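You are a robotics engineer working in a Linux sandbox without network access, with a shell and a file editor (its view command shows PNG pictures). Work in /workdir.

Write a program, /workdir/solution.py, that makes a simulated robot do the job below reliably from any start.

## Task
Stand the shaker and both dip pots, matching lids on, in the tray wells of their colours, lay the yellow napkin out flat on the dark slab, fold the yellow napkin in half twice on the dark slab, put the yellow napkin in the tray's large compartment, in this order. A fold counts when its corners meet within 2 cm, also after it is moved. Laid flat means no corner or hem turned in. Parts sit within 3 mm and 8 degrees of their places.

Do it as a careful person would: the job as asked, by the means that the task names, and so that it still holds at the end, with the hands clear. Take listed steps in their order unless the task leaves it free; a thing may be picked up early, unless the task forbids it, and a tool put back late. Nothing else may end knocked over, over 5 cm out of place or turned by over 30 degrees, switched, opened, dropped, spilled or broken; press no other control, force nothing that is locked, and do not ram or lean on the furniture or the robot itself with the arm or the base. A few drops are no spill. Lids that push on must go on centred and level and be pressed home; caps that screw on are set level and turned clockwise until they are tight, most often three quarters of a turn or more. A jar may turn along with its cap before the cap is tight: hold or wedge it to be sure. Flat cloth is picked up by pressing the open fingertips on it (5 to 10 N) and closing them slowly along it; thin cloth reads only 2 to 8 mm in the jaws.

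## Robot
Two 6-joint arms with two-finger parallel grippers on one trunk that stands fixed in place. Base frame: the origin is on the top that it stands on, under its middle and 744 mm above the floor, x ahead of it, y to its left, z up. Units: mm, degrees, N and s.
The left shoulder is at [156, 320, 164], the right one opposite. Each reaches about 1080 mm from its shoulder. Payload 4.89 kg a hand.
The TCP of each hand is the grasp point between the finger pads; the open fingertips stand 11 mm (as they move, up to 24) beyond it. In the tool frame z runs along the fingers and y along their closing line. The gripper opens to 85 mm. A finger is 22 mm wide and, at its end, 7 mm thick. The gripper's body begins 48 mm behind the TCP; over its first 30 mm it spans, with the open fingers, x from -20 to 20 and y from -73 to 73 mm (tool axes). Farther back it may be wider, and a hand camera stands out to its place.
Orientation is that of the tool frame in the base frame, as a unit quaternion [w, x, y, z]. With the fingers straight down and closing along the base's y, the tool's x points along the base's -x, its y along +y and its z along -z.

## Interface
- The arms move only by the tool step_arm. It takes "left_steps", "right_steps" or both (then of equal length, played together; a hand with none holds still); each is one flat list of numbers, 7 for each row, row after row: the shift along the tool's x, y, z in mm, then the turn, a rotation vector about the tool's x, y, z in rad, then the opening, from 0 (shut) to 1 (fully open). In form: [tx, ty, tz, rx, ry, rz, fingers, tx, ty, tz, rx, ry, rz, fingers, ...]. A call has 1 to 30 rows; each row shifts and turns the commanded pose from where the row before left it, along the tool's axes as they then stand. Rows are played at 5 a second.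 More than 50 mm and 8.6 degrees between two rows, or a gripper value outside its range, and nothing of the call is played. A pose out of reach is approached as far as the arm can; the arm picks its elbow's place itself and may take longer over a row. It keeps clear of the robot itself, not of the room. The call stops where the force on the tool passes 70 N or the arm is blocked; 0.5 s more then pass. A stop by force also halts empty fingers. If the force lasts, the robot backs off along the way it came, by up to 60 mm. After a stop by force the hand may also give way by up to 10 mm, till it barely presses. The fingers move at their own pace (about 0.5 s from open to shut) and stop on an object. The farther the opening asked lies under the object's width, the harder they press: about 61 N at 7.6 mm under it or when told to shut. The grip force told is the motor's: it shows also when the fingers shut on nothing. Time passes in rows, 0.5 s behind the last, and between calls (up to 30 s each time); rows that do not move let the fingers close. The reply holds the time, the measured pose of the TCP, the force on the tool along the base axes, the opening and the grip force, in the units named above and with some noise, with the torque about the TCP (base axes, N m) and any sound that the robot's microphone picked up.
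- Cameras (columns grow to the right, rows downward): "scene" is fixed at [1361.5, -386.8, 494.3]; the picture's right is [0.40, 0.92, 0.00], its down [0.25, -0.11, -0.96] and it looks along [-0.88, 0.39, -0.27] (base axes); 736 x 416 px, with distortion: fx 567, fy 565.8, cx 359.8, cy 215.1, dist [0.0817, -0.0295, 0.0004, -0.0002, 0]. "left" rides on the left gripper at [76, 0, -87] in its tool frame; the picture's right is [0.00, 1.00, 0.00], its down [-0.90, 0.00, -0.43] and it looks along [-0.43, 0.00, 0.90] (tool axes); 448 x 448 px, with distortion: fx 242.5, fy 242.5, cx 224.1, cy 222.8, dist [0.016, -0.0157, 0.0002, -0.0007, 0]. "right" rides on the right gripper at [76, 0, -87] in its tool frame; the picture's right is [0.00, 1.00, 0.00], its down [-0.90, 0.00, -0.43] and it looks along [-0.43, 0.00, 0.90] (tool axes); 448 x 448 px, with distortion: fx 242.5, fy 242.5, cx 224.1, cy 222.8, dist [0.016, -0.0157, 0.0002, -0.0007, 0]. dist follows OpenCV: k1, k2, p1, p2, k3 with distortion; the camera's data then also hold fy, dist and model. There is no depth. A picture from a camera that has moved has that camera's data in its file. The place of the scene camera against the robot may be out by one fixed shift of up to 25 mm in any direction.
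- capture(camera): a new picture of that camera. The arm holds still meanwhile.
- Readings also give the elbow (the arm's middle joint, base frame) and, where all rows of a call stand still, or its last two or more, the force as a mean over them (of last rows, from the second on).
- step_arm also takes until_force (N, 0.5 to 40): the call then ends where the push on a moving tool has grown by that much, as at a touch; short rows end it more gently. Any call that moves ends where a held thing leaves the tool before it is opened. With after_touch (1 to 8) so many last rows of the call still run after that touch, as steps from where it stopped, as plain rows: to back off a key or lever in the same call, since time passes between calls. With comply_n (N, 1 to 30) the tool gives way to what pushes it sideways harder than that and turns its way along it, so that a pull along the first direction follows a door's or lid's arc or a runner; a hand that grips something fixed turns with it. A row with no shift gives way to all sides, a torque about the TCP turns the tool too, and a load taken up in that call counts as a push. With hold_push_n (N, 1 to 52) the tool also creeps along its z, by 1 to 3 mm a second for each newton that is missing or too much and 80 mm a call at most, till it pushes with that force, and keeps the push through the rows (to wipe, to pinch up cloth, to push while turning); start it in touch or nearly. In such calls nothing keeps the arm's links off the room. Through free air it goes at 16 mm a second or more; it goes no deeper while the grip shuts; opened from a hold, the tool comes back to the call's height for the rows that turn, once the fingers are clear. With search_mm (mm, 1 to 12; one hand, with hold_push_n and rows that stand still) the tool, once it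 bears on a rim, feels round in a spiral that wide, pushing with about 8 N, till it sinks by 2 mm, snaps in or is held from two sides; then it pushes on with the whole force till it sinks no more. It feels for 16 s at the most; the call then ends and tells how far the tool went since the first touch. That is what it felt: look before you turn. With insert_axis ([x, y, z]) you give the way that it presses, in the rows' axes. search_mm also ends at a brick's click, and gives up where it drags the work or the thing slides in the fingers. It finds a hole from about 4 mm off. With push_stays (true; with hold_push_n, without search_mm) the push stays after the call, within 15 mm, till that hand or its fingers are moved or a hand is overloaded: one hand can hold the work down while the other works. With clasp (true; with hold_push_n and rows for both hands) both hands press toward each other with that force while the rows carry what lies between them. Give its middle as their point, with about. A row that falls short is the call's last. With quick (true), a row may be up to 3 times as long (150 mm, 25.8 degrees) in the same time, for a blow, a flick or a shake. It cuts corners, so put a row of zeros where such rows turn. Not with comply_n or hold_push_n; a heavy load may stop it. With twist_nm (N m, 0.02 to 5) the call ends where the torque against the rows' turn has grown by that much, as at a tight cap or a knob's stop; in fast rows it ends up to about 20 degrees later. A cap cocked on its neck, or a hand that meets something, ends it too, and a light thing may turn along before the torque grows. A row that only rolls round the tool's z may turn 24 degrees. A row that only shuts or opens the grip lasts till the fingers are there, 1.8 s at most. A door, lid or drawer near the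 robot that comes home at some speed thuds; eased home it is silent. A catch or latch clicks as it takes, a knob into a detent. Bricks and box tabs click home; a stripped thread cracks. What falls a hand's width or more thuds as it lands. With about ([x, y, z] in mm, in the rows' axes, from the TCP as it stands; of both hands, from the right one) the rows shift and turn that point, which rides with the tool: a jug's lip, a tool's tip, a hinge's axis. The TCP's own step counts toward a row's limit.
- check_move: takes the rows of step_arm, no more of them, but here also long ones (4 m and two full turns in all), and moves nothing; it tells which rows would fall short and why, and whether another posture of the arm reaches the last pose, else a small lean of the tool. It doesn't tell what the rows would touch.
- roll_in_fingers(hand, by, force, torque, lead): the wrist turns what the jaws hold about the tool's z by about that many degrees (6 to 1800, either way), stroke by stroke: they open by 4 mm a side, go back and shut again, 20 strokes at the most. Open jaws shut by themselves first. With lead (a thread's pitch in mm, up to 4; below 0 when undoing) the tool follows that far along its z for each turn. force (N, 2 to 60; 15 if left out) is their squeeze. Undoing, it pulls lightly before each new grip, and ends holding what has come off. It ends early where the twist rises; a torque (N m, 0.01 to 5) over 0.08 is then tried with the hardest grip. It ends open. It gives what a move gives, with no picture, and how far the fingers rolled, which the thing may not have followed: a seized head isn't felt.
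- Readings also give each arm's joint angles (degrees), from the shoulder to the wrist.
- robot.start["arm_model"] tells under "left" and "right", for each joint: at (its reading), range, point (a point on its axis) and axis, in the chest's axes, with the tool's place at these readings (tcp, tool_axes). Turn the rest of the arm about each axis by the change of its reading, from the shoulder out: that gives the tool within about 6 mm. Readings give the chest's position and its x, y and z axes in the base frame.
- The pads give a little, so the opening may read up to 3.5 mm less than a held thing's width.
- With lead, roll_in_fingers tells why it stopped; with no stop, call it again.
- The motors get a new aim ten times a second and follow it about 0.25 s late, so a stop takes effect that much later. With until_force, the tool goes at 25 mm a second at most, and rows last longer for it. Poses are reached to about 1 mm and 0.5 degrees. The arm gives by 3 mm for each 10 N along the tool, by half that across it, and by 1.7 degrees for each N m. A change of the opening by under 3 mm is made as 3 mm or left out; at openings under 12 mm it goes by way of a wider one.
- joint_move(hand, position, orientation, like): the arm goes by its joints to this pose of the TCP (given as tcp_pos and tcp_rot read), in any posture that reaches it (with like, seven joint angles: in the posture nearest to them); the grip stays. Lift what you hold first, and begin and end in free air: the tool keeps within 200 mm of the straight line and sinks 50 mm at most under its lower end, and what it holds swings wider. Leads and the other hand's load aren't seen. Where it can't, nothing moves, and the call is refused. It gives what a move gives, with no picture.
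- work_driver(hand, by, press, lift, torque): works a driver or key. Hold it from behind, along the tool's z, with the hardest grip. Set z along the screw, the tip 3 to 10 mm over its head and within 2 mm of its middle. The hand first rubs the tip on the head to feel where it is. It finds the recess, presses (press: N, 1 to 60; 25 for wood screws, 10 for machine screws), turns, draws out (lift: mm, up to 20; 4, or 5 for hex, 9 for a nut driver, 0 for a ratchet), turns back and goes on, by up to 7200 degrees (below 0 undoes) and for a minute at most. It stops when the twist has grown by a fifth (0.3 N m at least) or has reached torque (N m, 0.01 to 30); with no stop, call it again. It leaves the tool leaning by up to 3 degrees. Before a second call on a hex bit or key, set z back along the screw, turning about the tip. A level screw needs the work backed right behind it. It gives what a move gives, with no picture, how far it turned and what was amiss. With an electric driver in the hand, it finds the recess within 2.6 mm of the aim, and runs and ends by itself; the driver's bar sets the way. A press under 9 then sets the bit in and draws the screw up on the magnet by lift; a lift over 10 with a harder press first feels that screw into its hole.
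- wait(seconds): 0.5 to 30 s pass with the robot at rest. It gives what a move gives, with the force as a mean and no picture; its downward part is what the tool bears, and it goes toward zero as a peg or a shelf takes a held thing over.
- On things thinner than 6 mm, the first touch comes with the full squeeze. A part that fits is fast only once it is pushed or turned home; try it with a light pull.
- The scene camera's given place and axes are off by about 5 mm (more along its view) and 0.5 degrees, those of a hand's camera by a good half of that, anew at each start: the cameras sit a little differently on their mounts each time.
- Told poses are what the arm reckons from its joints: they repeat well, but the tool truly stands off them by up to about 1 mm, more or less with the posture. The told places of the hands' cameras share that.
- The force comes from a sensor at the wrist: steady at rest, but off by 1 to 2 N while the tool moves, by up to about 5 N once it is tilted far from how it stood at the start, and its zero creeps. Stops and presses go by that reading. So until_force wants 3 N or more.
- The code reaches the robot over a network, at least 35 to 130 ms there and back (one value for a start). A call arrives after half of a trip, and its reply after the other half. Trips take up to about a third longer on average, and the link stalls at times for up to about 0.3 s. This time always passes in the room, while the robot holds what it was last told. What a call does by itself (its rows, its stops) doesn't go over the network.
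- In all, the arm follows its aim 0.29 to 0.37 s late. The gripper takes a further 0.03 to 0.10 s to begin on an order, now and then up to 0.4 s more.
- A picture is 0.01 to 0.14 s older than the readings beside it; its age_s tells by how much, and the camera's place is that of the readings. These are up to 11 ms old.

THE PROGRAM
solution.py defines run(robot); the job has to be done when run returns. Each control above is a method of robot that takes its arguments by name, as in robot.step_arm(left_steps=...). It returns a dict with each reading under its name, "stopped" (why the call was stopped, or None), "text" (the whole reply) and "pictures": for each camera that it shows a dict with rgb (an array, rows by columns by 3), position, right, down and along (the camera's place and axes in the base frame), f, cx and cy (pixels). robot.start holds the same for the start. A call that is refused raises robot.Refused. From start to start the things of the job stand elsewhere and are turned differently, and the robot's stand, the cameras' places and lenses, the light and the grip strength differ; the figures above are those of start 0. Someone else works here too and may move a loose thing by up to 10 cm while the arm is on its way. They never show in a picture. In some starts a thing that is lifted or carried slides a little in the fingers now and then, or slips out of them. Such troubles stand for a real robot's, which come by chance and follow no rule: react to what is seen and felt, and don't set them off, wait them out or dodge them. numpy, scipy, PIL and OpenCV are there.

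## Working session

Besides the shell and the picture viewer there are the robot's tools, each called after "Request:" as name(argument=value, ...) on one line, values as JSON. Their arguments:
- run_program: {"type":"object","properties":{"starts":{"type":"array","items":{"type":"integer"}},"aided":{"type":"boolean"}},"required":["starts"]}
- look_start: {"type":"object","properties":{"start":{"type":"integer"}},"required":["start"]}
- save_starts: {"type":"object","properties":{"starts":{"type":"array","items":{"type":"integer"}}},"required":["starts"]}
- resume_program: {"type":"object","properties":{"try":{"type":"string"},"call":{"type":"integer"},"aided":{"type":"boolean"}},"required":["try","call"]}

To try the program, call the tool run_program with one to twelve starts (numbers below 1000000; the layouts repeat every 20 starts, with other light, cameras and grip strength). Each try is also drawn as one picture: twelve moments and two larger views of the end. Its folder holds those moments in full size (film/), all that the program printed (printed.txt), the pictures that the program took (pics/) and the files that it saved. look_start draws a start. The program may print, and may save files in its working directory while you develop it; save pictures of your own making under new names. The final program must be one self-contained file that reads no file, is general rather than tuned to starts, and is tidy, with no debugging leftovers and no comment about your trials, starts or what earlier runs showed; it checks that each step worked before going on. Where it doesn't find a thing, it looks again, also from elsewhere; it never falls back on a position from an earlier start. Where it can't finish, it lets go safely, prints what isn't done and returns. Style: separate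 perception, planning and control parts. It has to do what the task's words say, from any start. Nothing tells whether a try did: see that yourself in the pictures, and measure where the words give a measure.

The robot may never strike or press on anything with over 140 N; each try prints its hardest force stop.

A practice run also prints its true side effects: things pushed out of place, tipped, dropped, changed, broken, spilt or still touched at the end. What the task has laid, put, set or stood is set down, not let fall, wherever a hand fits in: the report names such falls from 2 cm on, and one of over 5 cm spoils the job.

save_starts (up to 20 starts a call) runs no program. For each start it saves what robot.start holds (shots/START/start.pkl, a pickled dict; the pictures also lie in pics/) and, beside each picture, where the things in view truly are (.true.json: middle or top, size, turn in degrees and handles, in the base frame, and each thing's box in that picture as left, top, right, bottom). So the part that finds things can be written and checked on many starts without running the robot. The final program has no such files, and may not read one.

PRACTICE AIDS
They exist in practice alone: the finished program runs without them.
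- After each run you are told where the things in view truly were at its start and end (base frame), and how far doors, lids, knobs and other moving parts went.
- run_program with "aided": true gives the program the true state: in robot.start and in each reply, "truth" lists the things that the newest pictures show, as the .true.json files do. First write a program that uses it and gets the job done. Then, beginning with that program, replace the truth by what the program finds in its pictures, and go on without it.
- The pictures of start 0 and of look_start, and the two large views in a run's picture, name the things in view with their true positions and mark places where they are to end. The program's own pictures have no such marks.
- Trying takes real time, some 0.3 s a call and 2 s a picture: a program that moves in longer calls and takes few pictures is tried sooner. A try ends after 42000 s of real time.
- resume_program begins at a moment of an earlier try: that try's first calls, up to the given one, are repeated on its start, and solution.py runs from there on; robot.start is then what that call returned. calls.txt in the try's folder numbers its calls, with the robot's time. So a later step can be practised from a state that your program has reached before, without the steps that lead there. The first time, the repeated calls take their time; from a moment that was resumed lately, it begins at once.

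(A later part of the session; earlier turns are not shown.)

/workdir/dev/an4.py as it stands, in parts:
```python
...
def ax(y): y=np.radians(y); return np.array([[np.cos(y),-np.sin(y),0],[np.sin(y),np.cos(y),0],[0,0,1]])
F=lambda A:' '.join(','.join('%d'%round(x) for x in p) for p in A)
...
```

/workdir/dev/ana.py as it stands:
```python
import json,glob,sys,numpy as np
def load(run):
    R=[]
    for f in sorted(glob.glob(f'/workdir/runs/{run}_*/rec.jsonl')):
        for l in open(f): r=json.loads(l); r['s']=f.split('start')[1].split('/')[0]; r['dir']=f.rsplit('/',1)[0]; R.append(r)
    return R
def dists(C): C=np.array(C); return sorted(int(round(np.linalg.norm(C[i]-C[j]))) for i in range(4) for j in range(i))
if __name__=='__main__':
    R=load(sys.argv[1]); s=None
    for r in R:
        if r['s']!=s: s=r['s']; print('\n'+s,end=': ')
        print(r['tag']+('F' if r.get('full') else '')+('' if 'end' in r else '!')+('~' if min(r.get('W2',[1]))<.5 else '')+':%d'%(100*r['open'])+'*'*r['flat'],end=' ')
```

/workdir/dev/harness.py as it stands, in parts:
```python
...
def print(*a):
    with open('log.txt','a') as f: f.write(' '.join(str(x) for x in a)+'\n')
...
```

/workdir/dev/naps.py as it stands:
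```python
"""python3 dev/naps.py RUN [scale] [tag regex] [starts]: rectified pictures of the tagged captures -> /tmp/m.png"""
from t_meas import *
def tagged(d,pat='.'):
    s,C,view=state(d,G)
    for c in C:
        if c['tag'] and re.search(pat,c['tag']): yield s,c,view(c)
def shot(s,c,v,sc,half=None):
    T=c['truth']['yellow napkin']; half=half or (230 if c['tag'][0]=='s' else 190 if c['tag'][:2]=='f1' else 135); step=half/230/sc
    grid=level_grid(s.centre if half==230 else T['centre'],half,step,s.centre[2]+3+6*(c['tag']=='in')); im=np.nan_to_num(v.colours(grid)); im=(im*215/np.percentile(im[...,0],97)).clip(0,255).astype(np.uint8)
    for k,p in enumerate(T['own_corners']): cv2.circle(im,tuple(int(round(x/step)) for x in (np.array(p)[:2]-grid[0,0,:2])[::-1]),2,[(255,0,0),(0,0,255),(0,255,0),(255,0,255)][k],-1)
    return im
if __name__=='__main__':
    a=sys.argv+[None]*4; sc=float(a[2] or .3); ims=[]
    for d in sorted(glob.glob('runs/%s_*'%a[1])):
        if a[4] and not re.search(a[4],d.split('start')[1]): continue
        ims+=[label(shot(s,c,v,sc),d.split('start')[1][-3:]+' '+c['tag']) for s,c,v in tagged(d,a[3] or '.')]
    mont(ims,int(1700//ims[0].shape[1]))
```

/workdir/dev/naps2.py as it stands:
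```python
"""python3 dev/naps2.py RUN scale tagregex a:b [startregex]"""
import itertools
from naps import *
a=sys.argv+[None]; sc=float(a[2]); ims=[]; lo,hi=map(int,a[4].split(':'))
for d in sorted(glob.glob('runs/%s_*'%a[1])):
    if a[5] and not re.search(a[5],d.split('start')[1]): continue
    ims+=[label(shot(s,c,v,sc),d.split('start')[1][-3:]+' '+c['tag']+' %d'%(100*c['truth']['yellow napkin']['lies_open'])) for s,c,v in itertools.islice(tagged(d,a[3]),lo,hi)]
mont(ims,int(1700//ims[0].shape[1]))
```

```bash
cd /workdir; cat src/70_folding.py src/50_control.py; cat dev/w.py dev/e37.py
```

```text
# ======================================================================================
# The job: the napkin
# ======================================================================================

class Folding:
    """Lays the napkin out flat, folds it twice and puts it into the tray."""

    CRUMPLED, FLAT, HALVED, QUARTERED, STOWED = range(5)
    STEPS = ("laid out flat", "folded once", "folded twice", "in the tray")
    MOVES, WAYS = 12, 5

    def __init__(self, eyes):
        self.eyes, self.arms, self.site = eyes, eyes.arms, eyes.site
        self.planner, self.draping = ClothPlanner(eyes.planner), Draping(eyes.arms)
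        self.stage = self.CRUMPLED
        self.side = 1.54 * self.site.slab.half
        self.place, self.reach = self.site.slab.centre, 225
        self.lead = self.hem = 0.0

    def run(self):
        """Returns the steps that are not done."""
        for moves_left in range(self.MOVES, -1, -1):
            try:
                napkin = self.look()
                self.stage = self.judge(napkin)
                if self.stage == self.STOWED or not moves_left:
                    break
                self.advance(napkin)
            except Trouble as trouble:
                print("napkin: %s" % trouble)
                self.arms.let_go()
        return self.STEPS[self.stage:]

    def look(self):
        return self.eyes.see_napkin(self.place, self.reach)

    def judge(self, napkin):
        _, _, *sides = napkin.box(0)
        short, long = np.sort(sides) / self.side
        if napkin.is_flat():
            self.side, self.hem = max(sides), self.lead
            return self.FLAT
        if self.stage >= self.FLAT and long > 0.92 and 0.45 < short < 0.56 and napkin.area > 0.86 * np.prod(sides):
            return self.HALVED
        if self.stage >= self.HALVED and long < 0.62:
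            return self.STOWED if self.site.tray.compartment.beyond(napkin.centre) < 0 else self.QUARTERED
        return self.CRUMPLED

    def plan(self, napkin):
        if self.stage == self.CRUMPLED:
            return self.planner.spreading(napkin, self.side)
        if self.stage == self.QUARTERED:
            return self.planner.stowing(napkin, self.lead)
        yaw = self.lead + self.FIRST if self.stage == self.FLAT else self.lead + 90
        return self.planner.folding(napkin, yaw, self.SHIFT * heading(self.hem))

    FIRST, SHIFT = 0, 3.5

    def advance(self, napkin):
        """Makes the next move, by the first way that the arms can go."""
        for _ in range(self.WAYS):
            drape = self.plan(napkin)
            if drape is None:
                break
            try:
                if self.draping.run(drape):
                    self.lead, self.hem = drape.lay.yaw, self.hem + drape.lay.yaw - drape.grasp.yaw
                    self.place = drape.lay.end - at_height(0.43 * drape.grasp.hang * heading(self.lead), 0)
                    self.reach = (225, 200, 140, 140)[self.stage]
                return
            except NoWay:
                continue
        raise Trouble("the arms don't reach it")
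# ======================================================================================
# Control
# ======================================================================================

class Arms:
    """Turns poses in the base frame into the robot's relative steps, and keeps its latest readings."""

    MAX_ROWS = 30
    GIVE = 0.22  # mm by which a hand on cloth yields to each newton
    FELL_SHORT = "fell short"

    def __init__(self, robot, planner):
        self.robot = robot
        self.planner = planner
        self.readings = robot.start
        self.aim = {hand: self.pose(hand) for hand in HANDS}
        self.opening = {hand: 0.0 if self.readings[hand + "_grip_force"] > 5 else min(self.width(hand), FULL_OPENING)
                        for hand in HANDS}

    def pose(self, hand):
        w, x, y, z = self.readings[hand + "_tcp_rot"]
        return Pose(np.array(self.readings[hand + "_tcp_pos"], float), Rotation.from_quat([x, y, z, w]).as_matrix())

    def width(self, hand):
        return float(self.readings[hand + "_width"])

    def squeeze(self, hand):
        return float(self.readings[hand + "_grip_force"])

    def force(self, hand):
        return np.array(self.readings[hand + "_ft_force"], float)

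    def joints(self, hand):
        reckoned = arm_joints(hand, self.aim[hand])
        return np.delete(self.readings[hand + "_joint angles"], 2) if np.isnan(reckoned).any() else reckoned

    def wait(self, seconds=0.5):
        self.readings = self.robot.wait(seconds=seconds)

    def picture(self, camera):
        return self.robot.capture(camera=camera)["pictures"][camera]

    def _rows(self, hand, path):
        rows, last = [], self.aim[hand]
        for pose, opening in path:
            rows += [*(last.rot.T @ (pose.pos - last.pos)), *Rotation.from_matrix(last.rot.T @ pose.rot).as_rotvec(),
                     np.clip(opening / FULL_OPENING, 0, 1)]
            last = pose
        return [float(value) for value in rows]

    def _rebase(self, hands, trust):
        for hand in hands:
            self.aim[hand] = between(self.aim[hand], self.pose(hand), trust)

    def _astray(self, hand):
        pose, aim = self.pose(hand), self.aim[hand]
        slack = 0.5 * np.linalg.norm(self.force(hand))
        return np.linalg.norm(pose.pos - aim.pos) > 7 + slack or angle_between(pose.rot, aim.rot) > 3 + slack / 2

    def play(self, paths, **options):
        """Plays one (pose, opening) a row for each hand. Returns why it stopped early, or None."""
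        for start in range(0, len(next(iter(paths.values()))), self.MAX_ROWS):
            parts = {hand: path[start:start + self.MAX_ROWS] for hand, path in paths.items()}
            steps = {hand + "_steps": self._rows(hand, part) for hand, part in parts.items()}
            self.readings = self.robot.step_arm(**steps, **options)
            stopped = self.readings["stopped"]
            for hand, part in parts.items():
                self.aim[hand], self.opening[hand] = part[-1]
            if not stopped and not options and any(map(self._astray, parts)):
                self.wait()
                stopped = self.FELL_SHORT if any(map(self._astray, parts)) else None
            if stopped or options:
                self._rebase(parts, 1.0)
            if stopped:
                return stopped
        return None

    def glide(self, *stations, step=45.0, **options):
        """Straight moves through stations, each {hand: pose} or {hand: (pose, opening)}, at `step` mm a row."""
        now = {hand: (self.aim[hand], self.opening[hand]) for station in stations for hand in station}
        paths = {hand: [] for hand in now}
        for station in stations:
            goal = {**now, **{hand: (to, now[hand][1]) if isinstance(to, Pose) else to for hand, to in station.items()}}
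            rows = int(np.ceil(max(max(np.linalg.norm(goal[hand][0].pos - now[hand][0].pos) / step,
                                       angle_between(goal[hand][0].rot, now[hand][0].rot) / 8.0, 1) for hand in now)))
            for hand in now:
                paths[hand] += [(between(now[hand][0], goal[hand][0], k / rows), goal[hand][1])
                                for k in range(1, rows + 1)]
            now = goal
        return self.play(paths, **options)

    def move(self, *stations, step=45.0):
        """A glide through free air, where a stop is trouble."""
        stopped = self.glide(*stations, step=step)
        if stopped:
            raise (NoWay if stopped == self.FELL_SHORT else Trouble)("a move " + stopped)
        self._rebase(stations[-1], 0.5)

    def grip(self, openings):
        return self.play({hand: [(self.aim[hand], opening)] * 2 for hand, opening in openings.items()})

    def touch(self, hand, depth, force=3.0, step=3.0):
        """Goes straight down till the tool meets something. Returns whether it did."""
        return bool(self.glide({hand: shifted(self.aim[hand], -depth * UP)}, step=step, until_force=force))

    def press(self, hands, force, free):
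        """Lowers or raises hands near the table till each bears on it with this force. `free` is what they read in the air."""
        for _ in range(12):
            missing = {hand: force - self.force(hand)[2] + free[hand] for hand in hands}
            if max(map(abs, missing.values())) < 0.7 + 0.06 * force:
                return
            self.play({hand: [(shifted(self.aim[hand], -(1.5 if lack > force - 0.5 else self.GIVE * lack) * UP),
                               self.opening[hand])] * 3 for hand, lack in missing.items()})

    def bearing_point(self, hand, height):
        """Presses down lightly and backs off; the change in the load tells where, at a height, the tool bears."""
        start, loads = self.aim[hand], []
        for rise in (-1.5, 2.5):
            self.play({hand: [(shifted(start, rise * UP), self.opening[hand])] * 4})
            loads.append(np.append(self.force(hand), self.readings[hand + "_wrist_torque"]))
        force, torque = np.split(loads[0] - loads[1], 2)
        lever = (height - start.pos[2]) * force[:2] + left_of(torque)
        return at_height(start.pos[:2] + lever / max(force[2], 1.0), height)

    def rise(self, *hands):
        """Lifts hands straight up to the height for travel."""
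        top = self.planner.site.level + TRAVEL_HEIGHT + 30
        low = {hand: shifted(self.aim[hand], (top - self.aim[hand].pos[2]) * UP)
               for hand in hands if self.aim[hand].pos[2] < top - 20}
        if low:
            self.glide(low)

    def let_go(self):
        """Sets down whatever the hands still hold, opens them and lifts them clear."""
        for hand in HANDS:
            if self.width(hand) > max(self.opening[hand] + 3, 8):
                self.touch(hand, self.aim[hand].pos[2] - self.planner.site.level - 20, force=5, step=5)
        self.grip({hand: min(self.width(hand) + 20, FULL_OPENING) for hand in HANDS})
        self.rise(*HANDS)
        self.grip({hand: FULL_OPENING for hand in HANDS})

    def _swing(self, hand, goal):
        """Takes an arm to a posture by a clear way. Returns whether there was one."""
        if abs(goal - self.joints(hand)).max() < 0.05:
            return True
        route = self.planner.route(hand, self.joints(hand), goal, self.joints(OTHER[hand]))
        if route is None:
            return False
        fine = np.vstack([np.linspace(a, b, int(abs(b - a).max() * 3) + 2) for a, b in zip(route, route[1:])])
        poses, path = [Pose(*pose) for pose in zip(*arm_shape(hand, fine)[0])], [self.aim[hand]]
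        for pose, following in zip(poses, poses[1:]):
            if np.linalg.norm(following.pos - path[-1].pos) > 47 or angle_between(following.rot, path[-1].rot) > 7.9:
                path.append(pose)
        try:
            self.move(*[{hand: pose} for pose in path[1:] + poses[-1:] * 3], step=49)
        except NoWay:
            return False
        return True

    def make_way(self, hand, poses, cone):
        """Moves the other arm out of the way of poses that this hand is to take, and out of its camera's cone."""
        other = OTHER[hand]
        work = arm_joints(hand, stack(poses))
        work = np.vstack([np.linspace(self.joints(hand), work[0], 6), work])
        self.rise(*HANDS)
        self._swing(other, self.planner.best_rest(other, self.joints(other), work, cone))

    def travel(self, station, then=(), opening=FULL_OPENING, cone=None):
        """Takes the hands of a station to their raised poses, and makes sure that they can go on from there."""
        leader = next(iter(station))
        self.make_way(leader, [poses[leader] for poses in (station, *then)], cone)
        for hand, pose in station.items():
            if not self._swing(hand, arm_joints(hand, pose)):
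                self._give_up(hand, pose)
        if then:
            steps = {hand + "_steps": self._rows(hand, [(poses[hand], opening) for poses in then]) for hand in station}
            short = re.search(r"(left|right) hand would fall short: rows? (\d+)", self.robot.check_move(**steps)["text"])
            if short:
                self._give_up(short[1], then[int(short[2]) - 1][short[1]])

    def _give_up(self, hand, pose):
        self.planner.unreached[hand].append(arm_joints(hand, pose))
        raise NoWay("no clear way for the %s arm" % hand)
import json
MOCK='MOCK' in os.environ
def record(**k):
    with open('rec.jsonl','a') as f: f.write(json.dumps(k,default=lambda a:np.round(a,1).tolist())+'\n')
def corners(robot):
    if MOCK: return np.array(robot.truth['dark slab']['top'])+[[160,-160,0],[160,160,0],[-160,160,0],[-160,-160,0.]]
    return np.array(robot.truth['yellow napkin']['own_corners'],float)
class Stop(Exception): pass
class LabDraping(Draping):
    def run(s,d):
        s.rec.update(grasp=d.grasp._asdict(),lay=d.lay._asdict(),lean=d.lean,holds=d.holds,pinches=[]); r=Draping.run(s,d); s.rec['held']=r; return r
    def pinch(s,g,hands,press):
        Draping.pinch(s,g,hands,press); a=s.arms; s.rec['pinches'].append([(h[0],a.opening[h],a.width(h),a.squeeze(h)) for h in hands])
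    def close(s,g,hands,goal):
        a=s.arms; left=at_height(heading(g.yaw+90),0); FT=lambda:[(a.force(h)[2],1000*left@a.readings.get(h+'_wrist_torque',np.zeros(3))) for h in hands]; b=FT(); Draping.close(s,g,hands,goal); s.rec.setdefault('FT',[]).append((b,FT()))
    def follow(s,st,step):
        Draping.follow(s,st,step); a=s.arms; s.rec.setdefault('W',[]).append([(a.opening[h],a.width(h),a.squeeze(h)) for h in st[0]])
        stage=s.rec['stage']; name={1:'r',9:'h',10:'d'}.get(len(st))
        if stage and name:
            if name=='h': a.wait(1)
            for c in ['scene']*(name=='h') or st[0]: a.picture(c); print('tag',a.robot.npic,'w%s%d'%(name,stage))
            s.rec['C'+name]=corners(a.robot); s.rec['P'+name]=[a.pose(h).pos+23.7*a.pose(h).rot[:,2] for h in st[0]]
class LabFolding(Folding):
    def __init__(s,eyes,D=LabDraping):
        Folding.__init__(s,eyes); s.r=eyes.arms.robot; s.draping=D(eyes.arms); s.draping.rec={'stage':0}; s.var={}; s.n=0
    def look(s):
        rec=s.draping.rec; nap=Folding.look(s) if not MOCK or not s.n else s.fake(); s.n+=1; tag=('s','f1','f2','in')[rec['stage']]; note(s.r,tag,nap); t=s.r.truth['yellow napkin']; s.pending=dict(rec,tag=tag,C1=corners(s.r),Q=nap.corners(),box=nap.box(s.lead),area=nap.area,open=t['lies_open'],top=t['top_z']-s.site.level,pic=s.r.npic,t=s.r.last['time'],var=s.var,lead=s.lead,hem=s.hem)
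        return nap
    def fake(s):
        l,w=((160,160),(80,160),(80,80),(80,80))[s.stage]; P=np.array([[l,-w],[l,w],[-l,w],[-l,-w],[l,-w]])@turn(UP,s.lead)[:2,:2].T+s.place[:2]
        return Napkin(np.vstack([np.linspace(a,b,int(span(a,b)),endpoint=False) for a,b in zip(P,P[1:])]))
    def judge(s,nap):
        was=s.stage; st=Folding.judge(s,nap); record(**s.pending,judged=st); s.draping.rec={'stage':st,'C0':corners(s.r)}; s.after(was,st,nap); return st
    def after(s,was,st,nap):
        if st<was and was>=2 or s.n>8: raise Stop
def prepare(robot,rigid=False):
    if MOCK:
        T=robot.truth; sl=T['dark slab']; S=np.array(sl['top'],float); site=Site(); site.level=S[2]; site.slab=Square(S,sl['yaw']+90,210); n=site.slab.axes()[:,1]; site.wall=(n,n@S+636)
        tr=T['bamboo tasting tray']; sc=tr['size'][1]/322; A=turn(UP,tr['yaw']); site.tray=tray_from_wells(*[at_height(tr['centre'],S[2])+A@[k*74.5,114.4,0]*sc for k in(-1,1)],-90); return Eyes(Arms(robot,Planner(site)))
    eyes=start_eyes(robot)
    if rigid: print('left',Setting(eyes).run()); report_rigid(robot)
    else: eyes.THINGS=(); eyes.take_stock()
    return eyes
def main(robot):
    k=startno()//20%12; F=LabFolding(prepare(robot)); v=F.var=dict(first=(0,90)[(k+k//4)%2],press=(13,20)[k//2%2],op=((38,0),(38,24),(42,26))[k//4],ins=(14,22)[k%2],pin=((21,6),(25,6),(22,11))[k%3])
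    F.FIRST=v['first']; P=F.planner; P.RIDGE_INSETS=((v['ins'],)*2,(24,24)); P.CREASE_DEPTH=v['pin'][0]; P.RIDGE_OPENING,P.RIDGE_TRAVEL=v['op']; plan=F.plan
    def p(nap): F.draping.PRESSES=np.array([0,2,4])+(6,7,v['press'],v['pin'][1])[F.stage]; return plan(nap)
    F.plan=p
    try: print('left',F.run())
    except Stop: pass
```

```bash
cd /workdir/dev; python3 an3.py 029 f1f2in | cut -c1-260; cat an3.py
```

```text
252 0 13 [38, 0] 14 [21, 6] : s 66%=0 | s! 40%=0 | s!() 40%=0 | s!() 40%=0 | s!() 40%=0 | s!() 40%=0 t285
273 90 13 [38, 0] 22 [25, 6] : s(2>2.1/65,2>2.5/5;2>2.5/44) 67%=0 | s 96%/314=1 | f1(2>2.1/28,2>2.1/33) [2,7]=2 | f2(2>1.5/30,2>2.9/9;2>2.1/35) [6,12,17,31,36,46]=3 | in(2>2.1/6) [16,61,175,185,189,202]=0 t412
294 0 20 [38, 0] 14 [22, 11] : s 67%=0 | s 96%/299=0 | s 93%/292=0 | s~ 40%=0 | s 41%=0 | s 42%=0 | s 40%=0 | s 31%=0 t481
315 90 20 [38, 0] 22 [21, 6] : s 66%=0 | s 97%/317=1 | f1(2>2/13,2>2/17) [2,5]=2 | f2~(2>1.5/10,2>2.4/18) [10,28,30,43,49,56]=3 | in(0>1.5/40) [11,94,125,134,144,154]=0 t342
336 90 13 [38, 24] 14 [25, 6] : s 66%=0 | s 96%/313=1 | f1(2>1.9/19,0>1.9/43) [3,13]=2 | f2!() [3,13,298,301,301,304]=2 | f2(2>3.4/10,2>2.3/18) [2,3,4,31,34,35]=3 | in(2>3.4/16) [11,16,26,26,35,38]=4 t451
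357 0 13 [38, 24] 22 [22, 11] : s 67%=0 | s 94%/309=1 | f1(2>2.1/10,2>2.1/22) [30,75]=2 | f2(2>2.1/23,2>2.1/17) [48,63,151,192,208,245]=0 t325
378 90 20 [38, 24] 14 [21, 6] : s 67%=0 | s 94%/310=1 | f1(2>2.5/7,2>2.1/31) [3,6]=2 | f2(2>2.5/35,2>2.1/72) [12,15,18,18,19,26]=3 | in(2>3.2/19) [3,7,10,12,12,15]=4 t372
399 0 20 [38, 24] 22 [25, 6] : s 68%=0 | s 96%/314=1 | f1(2>2.1/17,2>2.1/21) [3,5]=2 | f2(2>3.6/18,2>2.3/11) [6,7,8,8,9,10]=3 | in(2>2.7/19) [16,18,33,34,50,66]=3 | in(2>2.1/6) [13,106,106,252,264,265]=0 t383
401 0 13 [42, 26] 14 [22, 11] : s 64%=0 | s 96%/293=1 | f1(0>1.5/54,0>1.5/54) [13,30]=2 | f2(0>1.9/54,2>2.7/6) [50,59,99,104,120,145]=0 t340
423 90 13 [42, 26] 22 [21, 6] : s 67%=0 | s 96%/311=1 | f1(2>2/24,2>2/21) [6,6]=2 | f2(2>2/18,2>3.6/5) [2,19,58,59,75,76]=3 | in(2>2/6) [17,54,179,193,199,215]=0 t370
445 0 20 [42, 26] 14 [25, 6] : s 68%=0 | s 94%/309=1 | f1(0>1.6/74,2>2/52) [5,12]=2 | f2(2>2.3/5,2>2/5) [12,123,198,199,209,210]=0 t333
467 90 20 [42, 26] 22 [22, 11] : s 67%=0 | s 96%/314=1 | f1(2>2/48,0>1.5/87) [4,6]=2 | f2(0>1.5/87,2>2.4/37) [14,77,92,106,159,173]=0 t344
from ana import *
import itertools
V=len(sys.argv)>2
for s,G in itertools.groupby(load(sys.argv[1]),lambda r:r['s']):
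    G=list(G)
    def one(r):
        D=dists(r['C1']); P=r.get('pinches',[])
        grip='' if len(P)==1 and not(V and r['tag'] in sys.argv[2]) else '('+';'.join(','.join('%g>%g/%d'%tuple(x[1:]) for x in p) for p in P)+')'
        lost='~' if r.get('held') and min(x[1] for x in r['W'][-1])<1 else ''
        return r['tag']+'!'*(not r.get('held'))+lost+grip+' '+str({'s':'%d%%'%(100*r['open'])+('/%d'%D[0] if r['open']>.85 else ''),'f1':D[:2]}.get(r['tag'],D)).replace(' ','')+'=%d'%r['judged']
    print(s,*G[0]['var'].values(),':',' | '.join(map(one,G[1:])),'t%d'%G[-1]['t'])
```

```bash
cd /workdir/dev; cat an4.py; python3 an4.py 029 f2 | cut -c1-230; python3 an4.py 029 in | cut -c1-230
```

```text
"""corners relative to the grasp before (fwd,left), hanging (fwd,left,down), laid (back,left)"""
from ana import *
def ax(y): y=np.radians(y); return np.array([[np.cos(y),-np.sin(y),0],[np.sin(y),np.cos(y),0],[0,0,1]])
F=lambda A:' '.join(','.join('%d'%round(x) for x in p) for p in A)
def rel(r):
    g,l=r['grasp'],r['lay']; B=(np.array(r['C0'])-g['middle'])@ax(g['yaw']); H=(np.array(r['Ch'])-np.mean(r['Ph'],0))@ax(l['yaw']); L=(np.array(r['C1'])-l['end'])@ax(l['yaw']); return B,H,L
if __name__=='__main__':
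  for r in load(sys.argv[1]):
    if r['tag']==sys.argv[2] and 'Ch' in r and (len(sys.argv)<4 or r['s'] in sys.argv[3]):
        B,H,L=rel(r); print(r['s'],'T%d'%((r['lay']['yaw']-r['grasp']['yaw']+180)%360-180),'B',F(B[:,:2]),'| H',F(H*[1,1,-1]),'| L',F(L[:,:2]*[-1,1]))
273 T0 B 159,-76 152,-75 -164,-80 -162,-80 | H 16,-72,139 16,-49,161 6,-75,133 -7,-70,135 | L 128,-72 160,-39 139,-69 144,-66
315 T0 B 159,-78 158,-76 -165,-77 -165,-81 | H -9,-129,132 -17,-146,127 -29,-147,133 -62,-81,134 | L 92,-157 121,-118 133,-146 131,-118
336 T-1 B -150,80 -152,79 151,81 148,77 | H -10,66,150 -10,66,153 -1,64,152 16,66,139 | L 147,76 149,76 144,76 116,65
357 T86 B 175,-19 -145,-67 -174,-74 147,-88 | H 14,113,192 -18,121,192 -6,-63,166 33,-83,127 | L 192,146 202,85 165,-60 128,-90
378 T0 B 155,-79 159,-74 -160,-81 -159,-81 | H 7,-91,136 11,-82,149 -3,-78,152 -35,-86,132 | L 130,-93 145,-81 149,-79 137,-86
399 T0 B -161,76 161,74 159,77 -165,74 | H -3,68,152 15,64,150 19,64,150 -27,68,148 | L 146,77 148,68 141,73 147,73
401 T-30 B -169,71 -156,71 168,56 148,78 | H -7,60,165 -2,-16,187 17,-34,187 3,78,130 | L 164,72 193,-28 134,-22 121,97
423 T0 B 156,70 161,75 -159,82 -163,77 | H -12,25,181 8,63,151 -8,63,148 -14,20,178 | L 180,28 131,84 146,74 180,26
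445 T1 B -155,75 160,76 158,81 -166,74 | H 3,-126,184 93,-69,184 0,62,153 -39,68,142 | L 214,-117 91,-122 147,69 146,80
467 T1 B -162,77 -158,77 164,76 163,82 | H -11,70,148 50,-25,175 41,-93,185 14,58,150 | L 145,72 131,-33 170,-99 145,58
273 T-89 B -112,-84 -149,-56 -124,-82 -129,-80 | H -6,-58,159 29,71,251 -35,48,258 -33,-58,147 | L 143,-89 202,104 248,63 139,-74
315 T80 B -121,-92 -128,-44 -152,-63 -137,-39 | H 13,-50,167 18,53,245 -53,22,262 -8,-52,156 | L 154,-53 210,79 265,4 148,-61
336 T122 B -136,79 -137,80 -133,79 -105,67 | H -45,38,132 -20,40,165 6,46,165 17,36,144 | L 133,58 156,69 151,75 119,62
378 T5 B -126,-87 -141,-74 -145,-72 -132,-80 | H 15,-100,140 14,-94,146 -20,-89,148 -36,-86,136 | L 132,-96 135,-95 143,-90 136,-90
399 T-78 B -128,83 -130,74 -123,78 -130,79 | H -6,44,159 9,60,154 25,59,152 -10,55,143 | L 42,50 30,61 -13,86 14,66
399 T-88 B -164,51 -152,62 -110,88 -136,67 | H -14,21,264 -33,-105,250 2,49,151 -27,53,151 | L 247,86 199,-174 142,71 142,84
423 T-97 B -173,40 -124,95 -138,86 -173,38 | H 22,-88,247 18,57,157 -13,65,157 -34,-70,240 | L 232,-105 143,90 150,76 210,-87
```

```bash
cd /workdir; python3 dev/hg.py 029 'wh2' '273|315|336|378|399|423|445|467'; cat dev/hg.py dev/wr.py
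```

```text
"""python3 dev/hg.py RUN tagre [startre]: scene crops of the hanging cloth and whole wrist pictures"""
from naps import *
a=sys.argv+[None]*2; ims=[]
for d in sorted(glob.glob('runs/%s_*'%a[1])):
    if a[3] and not re.search(a[3],d.split('start')[1]): continue
    for n,tag in re.findall(r'^tag (\d+) (\S+)',open(d+'/log.txt').read(),re.M):
        if not re.search(a[2],tag): continue
        c=pickle.load(open(d+'/cap%03d.pk'%int(n),'rb')); im=np.asarray(c['pic']['rgb'])
        if c['cam']=='scene': u,v=Camera(c['pic']).pixels(np.array(c['truth']['yellow napkin']['centre'])); im=cv2.getRectSubPix(im,(150,150),(u,v))
        ims.append(label(cv2.resize(im,(280,280),interpolation=cv2.INTER_CUBIC),d.split('start')[1][-3:]+' '+tag+' '+c['cam'][0]))
mont(ims,6)
"""python3 dev/wr.py RUN tagre [startre] [zoom]: crops round the fingertips"""
from naps import *
a=sys.argv+[None]*2; ims=[]; z=float(a[4] or 1.4)
for d in sorted(glob.glob('runs/%s_*'%a[1])):
    if a[3] and not re.search(a[3],d.split('start')[1]): continue
    for s,c,v in tagged(d,a[2]):
        im=np.asarray(c['pic']['rgb'])[195:335,149:299]; ims.append(label(cv2.resize(im,None,fx=z,fy=z,interpolation=cv2.INTER_CUBIC),d.split('start')[1][-3:]+' '+c['tag']+' '+c['cam'][0]))
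mont(ims,int(1700//ims[0].shape[1]))
```

View /tmp/m.png

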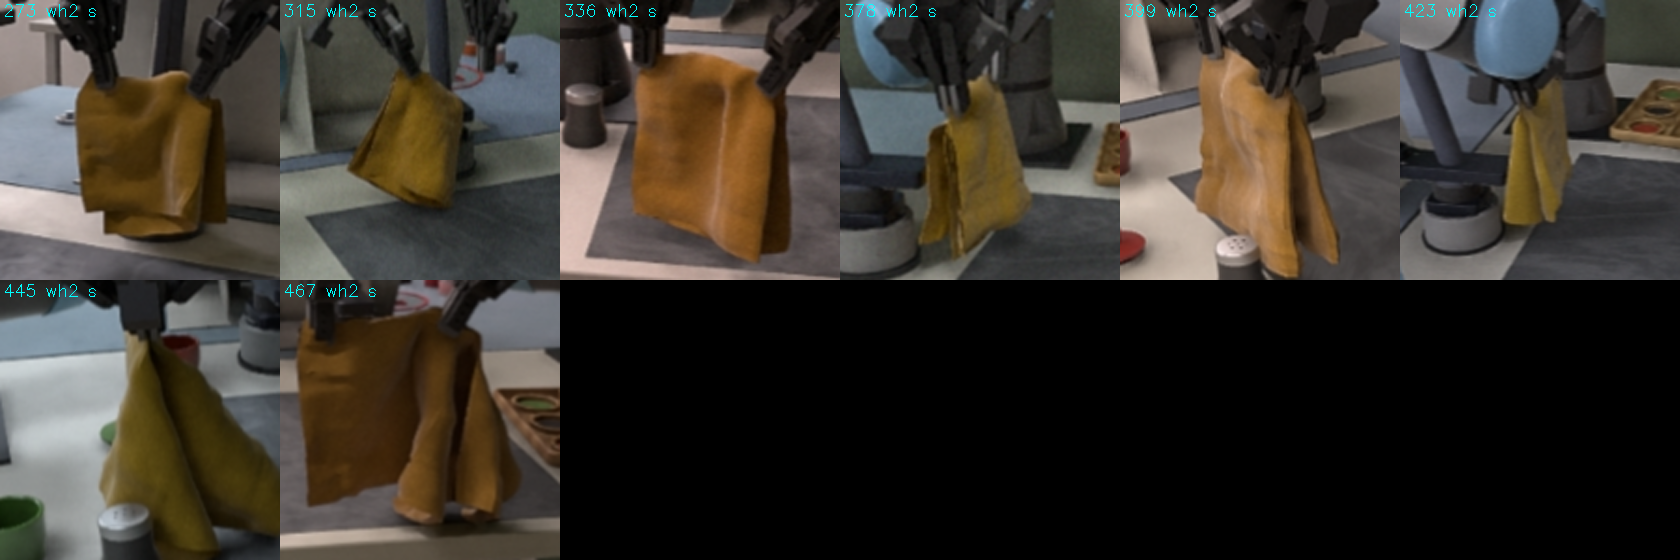

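```bash
cd /workdir; grep -n "tag" runs/029_start399/log.txt | tail -22 | tr '\n' ';'; echo; awk '/tag .* wh3/{c++} c==1{print; n++} n>16{exit}' runs/029_start399/log.txt | cut -c1-220; ls runs/029_start252 runs/029_start252/film; grep -v "^c[0-9]" runs/029_start252/log.txt | head -5 | cut -c1-200
```

```text
62:tag 17 s;87:tag 18 s;123:tag 19 wr1;125:tag 20 wr1;129:tag 21 wh1;133:tag 22 wd1;135:tag 23 wd1;143:tag 24 f1;166:tag 25 wr2;168:tag 26 wr2;172:tag 27 wh2;176:tag 28 wd2;178:tag 29 wd2;186:tag 30 f2;200:tag 31 wr3;204:tag 32 wh3;208:tag 33 wd3;215:tag 34 in;228:tag 35 wr3;232:tag 36 wh3;236:tag 37 wd3;245:tag 39 in;
tag 32 wh3
  #188 t329.0 step L [332.7, 337.5, 71.4] F[1.7, -0.6, -0.6] w2.7 g18  
  #189 t331.1 step L [391.3, 345.2, 28.9] F[1.3, -1.0, -0.6] w2.7 g18  
  #190 cap033 left
tag 33 wd3
  #191 t332.4 step L [391.2, 345.1, 33.7] F[1.6, -0.6, -1.2] w13.7 g0  
  #192 t333.9 step L [412.8, 348.2, 58.8] F[1.6, -0.7, -1.7] w13.7 g0  
  #193 t335.5 step L [408.9, 347.8, 167.5] F[0.5, -0.2, -1.2] w14.1 g0  
  #194 t337.0 step L [408.9, 347.8, 167.4] F[0.6, -0.5, -1.0] w85.3 g0  
  #195 t338.7 step L [329.9, 277.6, 228.5] F[0.1, -0.4, -0.7] w85.3 g0  
  #196 cap034 left
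tag 34 in
> in open 0.28 top 34 D [16, 17, 32, 34, 49, 65] vis [202, 191, 154, 160] [42, 3, 19, 0] 169
  #197 t345.1 step L [515.3, 360.5, 159.2] F[-0.9, -0.7, -0.5] w85.3 g0  
  #199 t347.2 step L [514.9, 359.7, 18.0] F[-0.4, -0.6, 0.0] w33.6 g0  
  #200 t348.2 wait L [514.9, 359.8, 18.2] F[-0.2, -0.9, 0.3] w33.6 g0 R [393.6, -191.5, 366.2] F[-0.6, 0.1, 0.6] w84.8 g0  
  #201 t349.5 step L [515.1, 359.8, 16.2] F[0.3, -0.5, 0.7] w33.6 g0  
runs/029_start252:
calls.txt
cap001.pk
cap002.pk
cap003.pk
cap004.pk
cap005.pk
cap006.pk
cap007.pk
cap008.pk
cap009.pk
cap010.pk
cap011.pk
cap012.pk
cap013.pk
cap014.pk
cap015.pk
cap016.pk
cap017.pk
cap018.pk
cap019.pk
cap020.pk
cap021.pk
cap022.pk
cap023.pk
cap024.pk
cap025.pk
cap026.pk
cap027.pk
cap028.pk
cap029.pk
cap030.pk
cap031.pk
cap032.pk
cap033.pk
cap034.pk
cap035.pk
cap036.pk
cap037.pk
cap038.pk
cap039.pk
cap040.pk
cap041.pk
cap042.pk
cap043.pk
cap044.pk
cap045.pk
cap046.pk
cap047.pk
cap048.pk
cap049.pk
cap050.pk
cap051.pk
cap052.pk
cap053.pk
cap054.pk
cap055.pk
cap056.pk
cap057.pk
cap058.pk
cap059.pk
cap060.pk
cap061.pk
cap062.pk
cap063.pk
cap064.pk
cap065.pk
eyes.pk
film
film.png
log.txt
pics
printed.txt
rec.jsonl
solution.py

runs/029_start252/film:
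00_0s.png
01_26s.png
02_44s.png
03_69s.png
04_85s.png
05_108s.png
06_132s.png
07_164s.png
08_201s.png
09_258s.png
10_314s.png
11_378s.png
  #1 t2.1 step R [367.7, -39.8, 414.5] F[0.9, 0.9, 0.2] w85.3 g0  
  #2 cap001 right
  #3 t5.1 step R [340.5, 104.3, 294.6] F[0.6, -0.2, 0.4] w85.3 g0  
  #4 cap002 right
  #5 t7.1 step R [440.0, 29.9, 279.6] F[-0.4, 1.3, 1.1] w85.3 g0  
```

```bash
cd /workdir; python3 dev/hg.py 029 'w[hd]3' '399|378|336'; cp /tmp/m.png /tmp/m1.png; python3 dev/naps2.py 029 0.7 'f2|in' 0:9 '399|378|336|273'
```

```text
(no output)
```

View /tmp/m1.png

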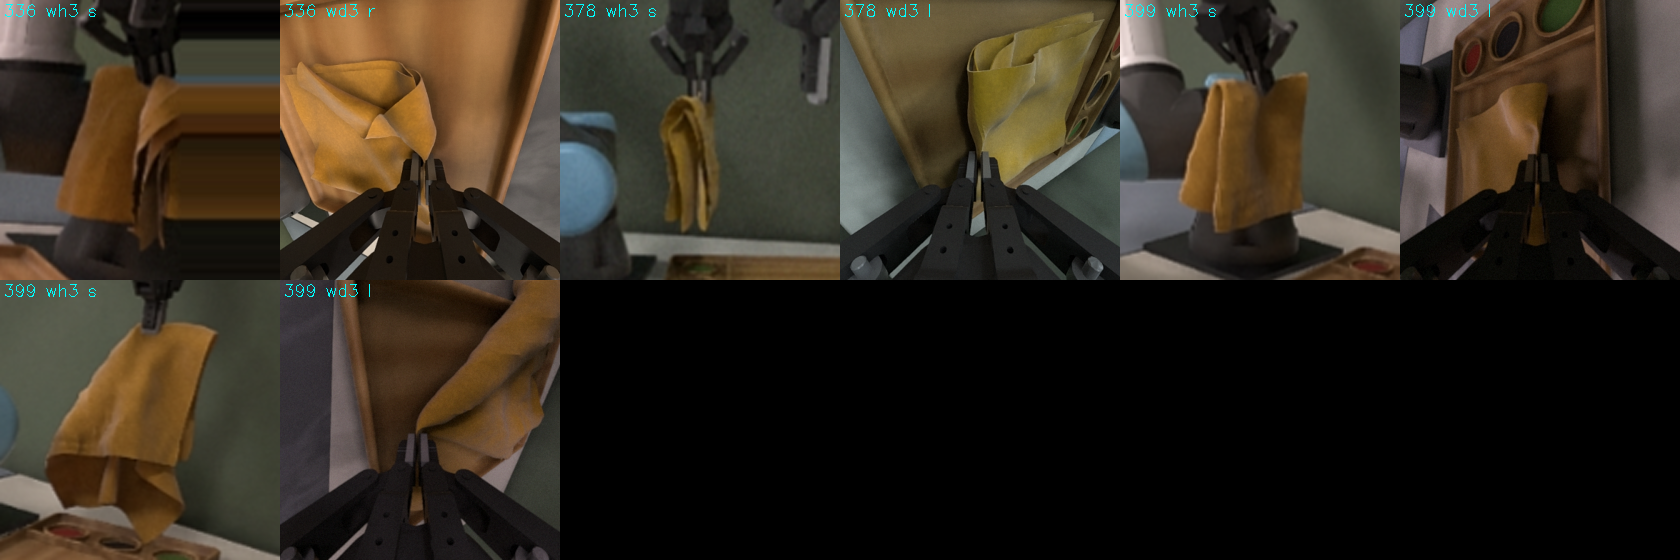

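View /tmp/m.png

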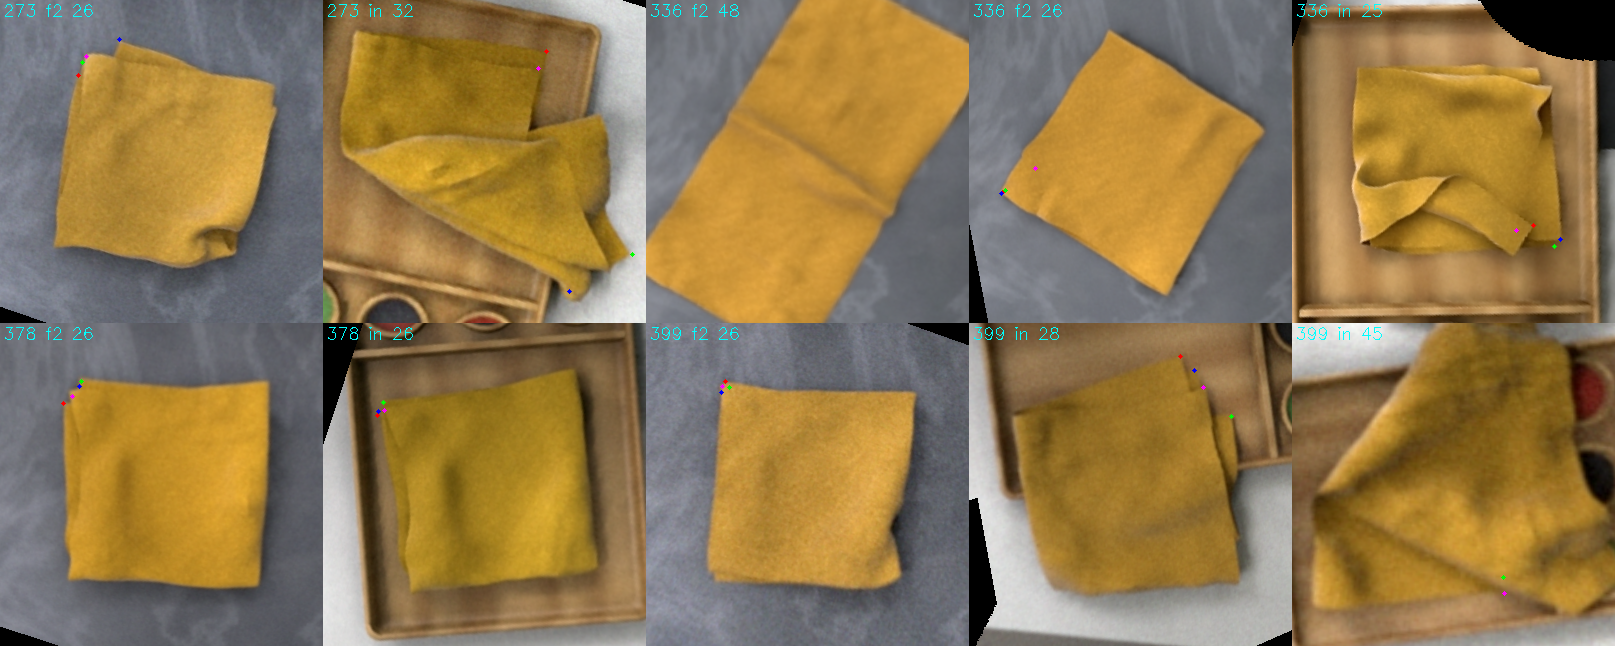

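```bash
cd /workdir/dev; python3 - <<'E'
from an4 import *
for r in load('029'):
    if r['s']=='399' and r['tag']=='in':
        l=r['lay']; print(l, r['lean'], r['holds']); 
        for k in ('Cd','C1'): print(k,F((np.array(r[k])-l['end'])@ax(l['yaw'])))
        break
for r in load('029'):
    if r['tag']=='f2' and 'FT' in r: print(r['s'],r['var']['press'],r['var']['op'],r['holds'],[[[round(x) for x in h] for h in ba] for ft in r['FT'] for ba in ft], r['W'][-1])
E
cd ..; grep -c . runs/029_start252/log.txt; sed -n 58,100p runs/029_start252/log.txt | cut -c1-200
```

```text
{'end': [378.7, 347.8, -4.1], 'yaw': 7.749350106189993, 'cost': 0} [0, 35] {'left': [0, -90, 30]}
Cd -157,51,9 -149,67,1 -146,68,1 -145,59,11
C1 -42,50,2 -30,61,1 13,86,2 -14,66,8
273 13 [38, 0] {'left': [1, 90, 30], 'right': [-1, 90, -15]} [[[15, -245], [13, 0]], [[17, -164], [4, 62]], [[8, -228]], [[10, -119]]] [[2.0, 2.1, 35.8], [2.0, 2.9, 9.2]]
315 20 [38, 0] {'left': [1, -90, 0], 'right': [-1, 90, -30]} [[[22, 85], [21, 143]], [[31, 108], [36, 350]]] [[0, 0.0, 32.8], [2.0, 2.4, 18.2]]
336 13 [38, 24] {'right': [1, -90, 0], 'left': [-1, 90, -30]} [[[12, -75], [13, -294]], [[3, 99], [12, -267]], [[5, -17], [6, -257]], [[3, -32], [4, -279]]] [[2.0, 3.4, 10.3], [2.0, 2.3, 18.3]]
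357 13 [38, 24] {'left': [1, -90, -15], 'right': [-1, 90, -15]} [[[14, 50], [13, -307]], [[14, 39], [13, -169]], [[6, 20], [5, 61]], [[4, 30], [5, 80]]] [[2.0, 1.5, 23.1], [2.0, 2.1, 17.5]]
378 20 [38, 24] {'left': [1, -90, -15], 'right': [-1, 90, -15]} [[[21, -218], [20, -156]], [[30, 150], [12, -220]], [[1, -145], [19, 121]], [[15, -118], [12, -308]]] [[2.0, 2.5, 35.0], [2.0, 2.1, 72.9]]
399 20 [38, 24] {'right': [1, -90, -15], 'left': [-1, -90, 30]} [[[20, 644], [20, 124]], [[13, 147], [23, 245]], [[7, 99], [8, 34]], [[4, 26], [5, -2]]] [[2.0, 3.6, 19.1], [2.0, 2.3, 10.9]]
401 13 [42, 26] {'left': [1, -90, 0], 'right': [-1, 90, -30]} [[[4, 108], [15, 393]], [[12, 22], [17, 252]], [[5, 110], [5, 23]], [[4, 49], [3, -8]]] [[0, 1.9, 54.5], [2.0, 2.7, 6.6]]
423 13 [42, 26] {'left': [1, -90, 0], 'right': [-1, 90, -30]} [[[13, 123], [13, -9]], [[16, 63], [16, -181]], [[5, 6], [6, -153]], [[3, -28], [3, -56]]] [[2.0, 2.0, 18.3], [2.0, 3.2, 5.5]]
445 20 [42, 26] {'left': [1, -90, 0], 'right': [-1, 90, -30]} [[[20, -274], [22, -34]], [[24, -159], [21, -47]], [[8, -136], [9, -62]], [[6, -88], [9, 25]]] [[2.0, 2.3, 6.3], [2.0, 2.0, 5.9]]
467 20 [42, 26] {'right': [1, -90, 0], 'left': [-1, 90, -30]} [[[17, 39], [12, 214]], [[23, -14], [19, 224]], [[4, -18], [6, 166]], [[4, 21], [5, 136]]] [[0, 1.5, 88.4], [2.0, 2.0, 32.0]]
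250
  #57 t95.6 step L [405.7, 276.4, 44.3] F[-0.5, 0.2, 0.3] w1.7 g77 R [274.0, 262.2, 42.3] F[0.6, 0.5, -0.9] w2.3 g3  
  #58 t96.8 step R [274.0, 262.3, 42.3] F[1.1, 0.6, -1.9] w1.7 g76  
  #59 t101.4 step L [385.2, -58.5, 365.3] F[-0.1, 0.4, 0.2] w1.7 g77 R [252.4, -55.0, 363.0] F[0.9, 0.2, -0.3] w1.7 g77  
  #60 t108.1 step L [394.4, 234.0, 42.5] F[1.7, 0.3, 1.1] w1.7 g77 R [261.4, 236.8, 40.4] F[0.0, 0.1, 1.3] w1.7 g77  
  #61 t109.2 step L [396.0, 258.6, 28.4] F[0.7, 0.4, 0.6] w1.7 g77 R [263.0, 261.4, 25.2] F[-0.2, 0.3, 1.1] w1.7 g77  
  #62 t110.5 step L [395.7, 259.1, 33.7] F[1.7, 0.0, 0.3] w29.6 g0 R [262.2, 262.2, 31.2] F[-0.4, 1.2, 0.7] w29.6 g0  
  #63 t112.0 step L [396.2, 289.5, 35.6] F[1.4, 0.1, 1.3] w29.6 g0 R [263.7, 291.8, 33.8] F[0.3, 0.1, 1.2] w29.6 g0  
  #64 t113.6 step L [396.6, 296.8, 164.2] F[0.2, 0.5, 0.5] w29.6 g0 R [264.3, 302.0, 161.3] F[0.8, -0.5, -0.8] w29.6 g0  
  #65 t115.1 step L [396.6, 296.7, 164.1] F[0.1, 0.4, 0.5] w84.8 g0 R [264.2, 301.7, 161.4] F[0.6, 0.1, -0.8] w85.3 g0  
  #66 t117.7 step L [547.2, 286.0, 414.9] F[-0.1, -0.2, -0.1] w84.8 g0  
  #67 t120.3 step R [383.6, 127.6, 425.1] F[0.4, 1.0, -1.7] w85.3 g0  
  #68 cap017 right
tag 17 s
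> s open 0.66 top 24 D [105, 227, 241, 284] vis [327, 272, 310, 175] [27, 2, 9, 0] 262
  #69 t123.8 step R [571.2, -144.6, 498.2] F[1.4, 0.5, -0.1] w85.3 g0  
  #70 t127.3 step L [411.1, 256.4, 162.2] F[0.5, 0.1, 0.2] w84.8 g0  
  #71 t132.0 step R [409.0, 22.0, 162.1] F[1.0, 0.4, -0.7] w85.3 g0  
  #73 t134.2 step L [411.5, 240.4, 19.7] F[0.4, -0.1, 0.9] w44.7 g0 R [408.7, 37.4, 19.8] F[1.5, 0.4, -0.3] w45.1 g0  
  #74 t135.2 wait L [411.5, 240.5, 19.9] F[0.5, -0.1, 1.0] w44.7 g0 R [408.6, 37.2, 20.0] F[1.5, 0.8, -0.1] w45.1 g0  
  #75 t136.5 step L [411.4, 240.2, 18.8] F[0.2, 0.0, 0.8] w44.7 g0 R [408.8, 37.0, 19.1] F[0.6, -0.4, 0.4] w45.1 g0  
  #76 t137.8 step L [411.6, 240.3, 17.0] F[0.2, 0.1, 0.4] w44.7 g0 R [408.6, 37.2, 18.1] F[0.4, 0.3, -0.5] w45.1 g0  
  #77 t139.1 step L [411.2, 240.4, 15.9] F[-0.1, 0.1, 0.5] w44.7 g0 R [408.9, 37.0, 15.9] F[1.2, 0.0, -0.3] w45.1 g0  
  #78 t140.4 step L [411.7, 240.1, 15.1] F[-0.8, 0.5, 7.5] w45.1 g1 R [409.1, 37.1, 15.6] F[1.4, 0.2, 3.5] w45.1 g1  
  #79 t141.7 step L [411.6, 240.1, 15.2] F[-0.1, -0.1, 3.0] w45.1 g0 R [409.1, 37.1, 15.6] F[1.1, -0.2, 3.5] w45.1 g0  
  #80 t143.0 step L [411.6, 240.1, 15.1] F[0.0, 0.0, 5.7] w45.1 g1 R [409.2, 37.1, 15.5] F[0.9, -0.7, 6.4] w45.1 g1  
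  #81 t144.3 step L [411.8, 240.1, 15.0] F[-0.6, -0.1, 9.4] w45.1 g2 R [409.2, 37.1, 15.5] F[0.7, -0.6, 5.8] w45.1 g1  
  #82 t145.6 step L [411.8, 240.1, 15.0] F[-1.5, 0.6, 9.8] w45.1 g2 R [409.2, 37.1, 15.5] F[0.8, -0.3, 6.2] w45.1 g1  
  #83 t146.9 step L [411.7, 240.1, 15.1] F[-1.0, 0.3, 5.7] w45.1 g2 R [409.2, 37.1, 15.5] F[0.8, -0.7, 6.3] w45.1 g1  
  #84 t148.2 step L [411.6, 240.1, 15.2] F[0.2, 0.1, 1.6] w44.7 g0 R [409.2, 37.1, 15.5] F[1.1, -0.6, 6.2] w45.1 g1  
  #85 t149.5 step L [411.6, 240.1, 15.1] F[-0.1, 0.1, 4.8] w45.1 g1 R [409.2, 37.1, 15.5] F[1.1, -0.4, 6.5] w45.1 g1  
  #86 t150.8 step L [411.7, 240.1, 15.0] F[0.2, 0.1, 8.2] w45.1 g1 R [409.1, 37.2, 15.5] F[1.1, 0.1, 4.3] w45.1 g1  
  #87 t152.9 step L [391.6, 240.5, 17.5] F[2.3, 0.1, 10.3] w2.3 g2 R [388.6, 37.5, 17.9] F[1.6, 1.0, 3.3] w2.1 g16  
  #88 t153.8 step L [390.0, 240.6, 17.7] F[0.7, 0.1, 1.4] w2.3 g2 R [387.7, 36.9, 19.6] F[1.2, 0.4, 0.0] w2.1 g17  
  #89 t155.0 step L [390.1, 240.6, 17.7] F[0.5, -0.3, 0.6] w1.7 g76  
  #90 t156.3 step L [389.1, 238.9, 41.3] F[0.5, 0.0, 0.4] w1.7 g76 R [386.7, 38.3, 42.8] F[0.3, -0.1, -0.5] w2.1 g16  
  #91 t160.8 step L [123.7, 252.6, 361.5] F[0.2, 0.2, 0.2] w1.7 g76 R [117.9, 49.1, 362.5] F[1.0, 1.1, -0.5] w2.1 g16  
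  #92 t162.9 step L [124.9, 252.2, 320.5] F[0.5, 0.1, 0.1] w1.7 g77 R [118.3, 49.7, 321.9] F[1.1, 0.7, -0.7] w2.1 g16 stopped in row 8 (left hand): the arm was blocked; the commanded pose is now the m
napkin: a move with the napkin stopped in row 8 (left hand): the arm was blocked; the commanded pose is now the measured one
  #93 t164.2 step L [124.9, 252.2, 320.5] F[0.3, 0.2, 0.6] w21.6 g0 R [118.5, 49.5, 321.9] F[0.8, 0.4, -0.9] w22.1 g0  
  #94 t165.7 step L [124.9, 252.2, 320.4] F[-0.2, 0.1, 0.5] w84.8 g0 R [118.5, 49.5, 321.8] F[1.6, 0.7, -1.1] w85.3 g0  
  #95 t168.4 step L [440.9, 285.7, 365.4] F[-0.4, -0.1, 0.0] w84.8 g0  
  #96 t171.9 step R [260.2, 148.6, 426.3] F[0.7, 0.0, -0.7] w85.3 g0  
  #97 cap018 right
```

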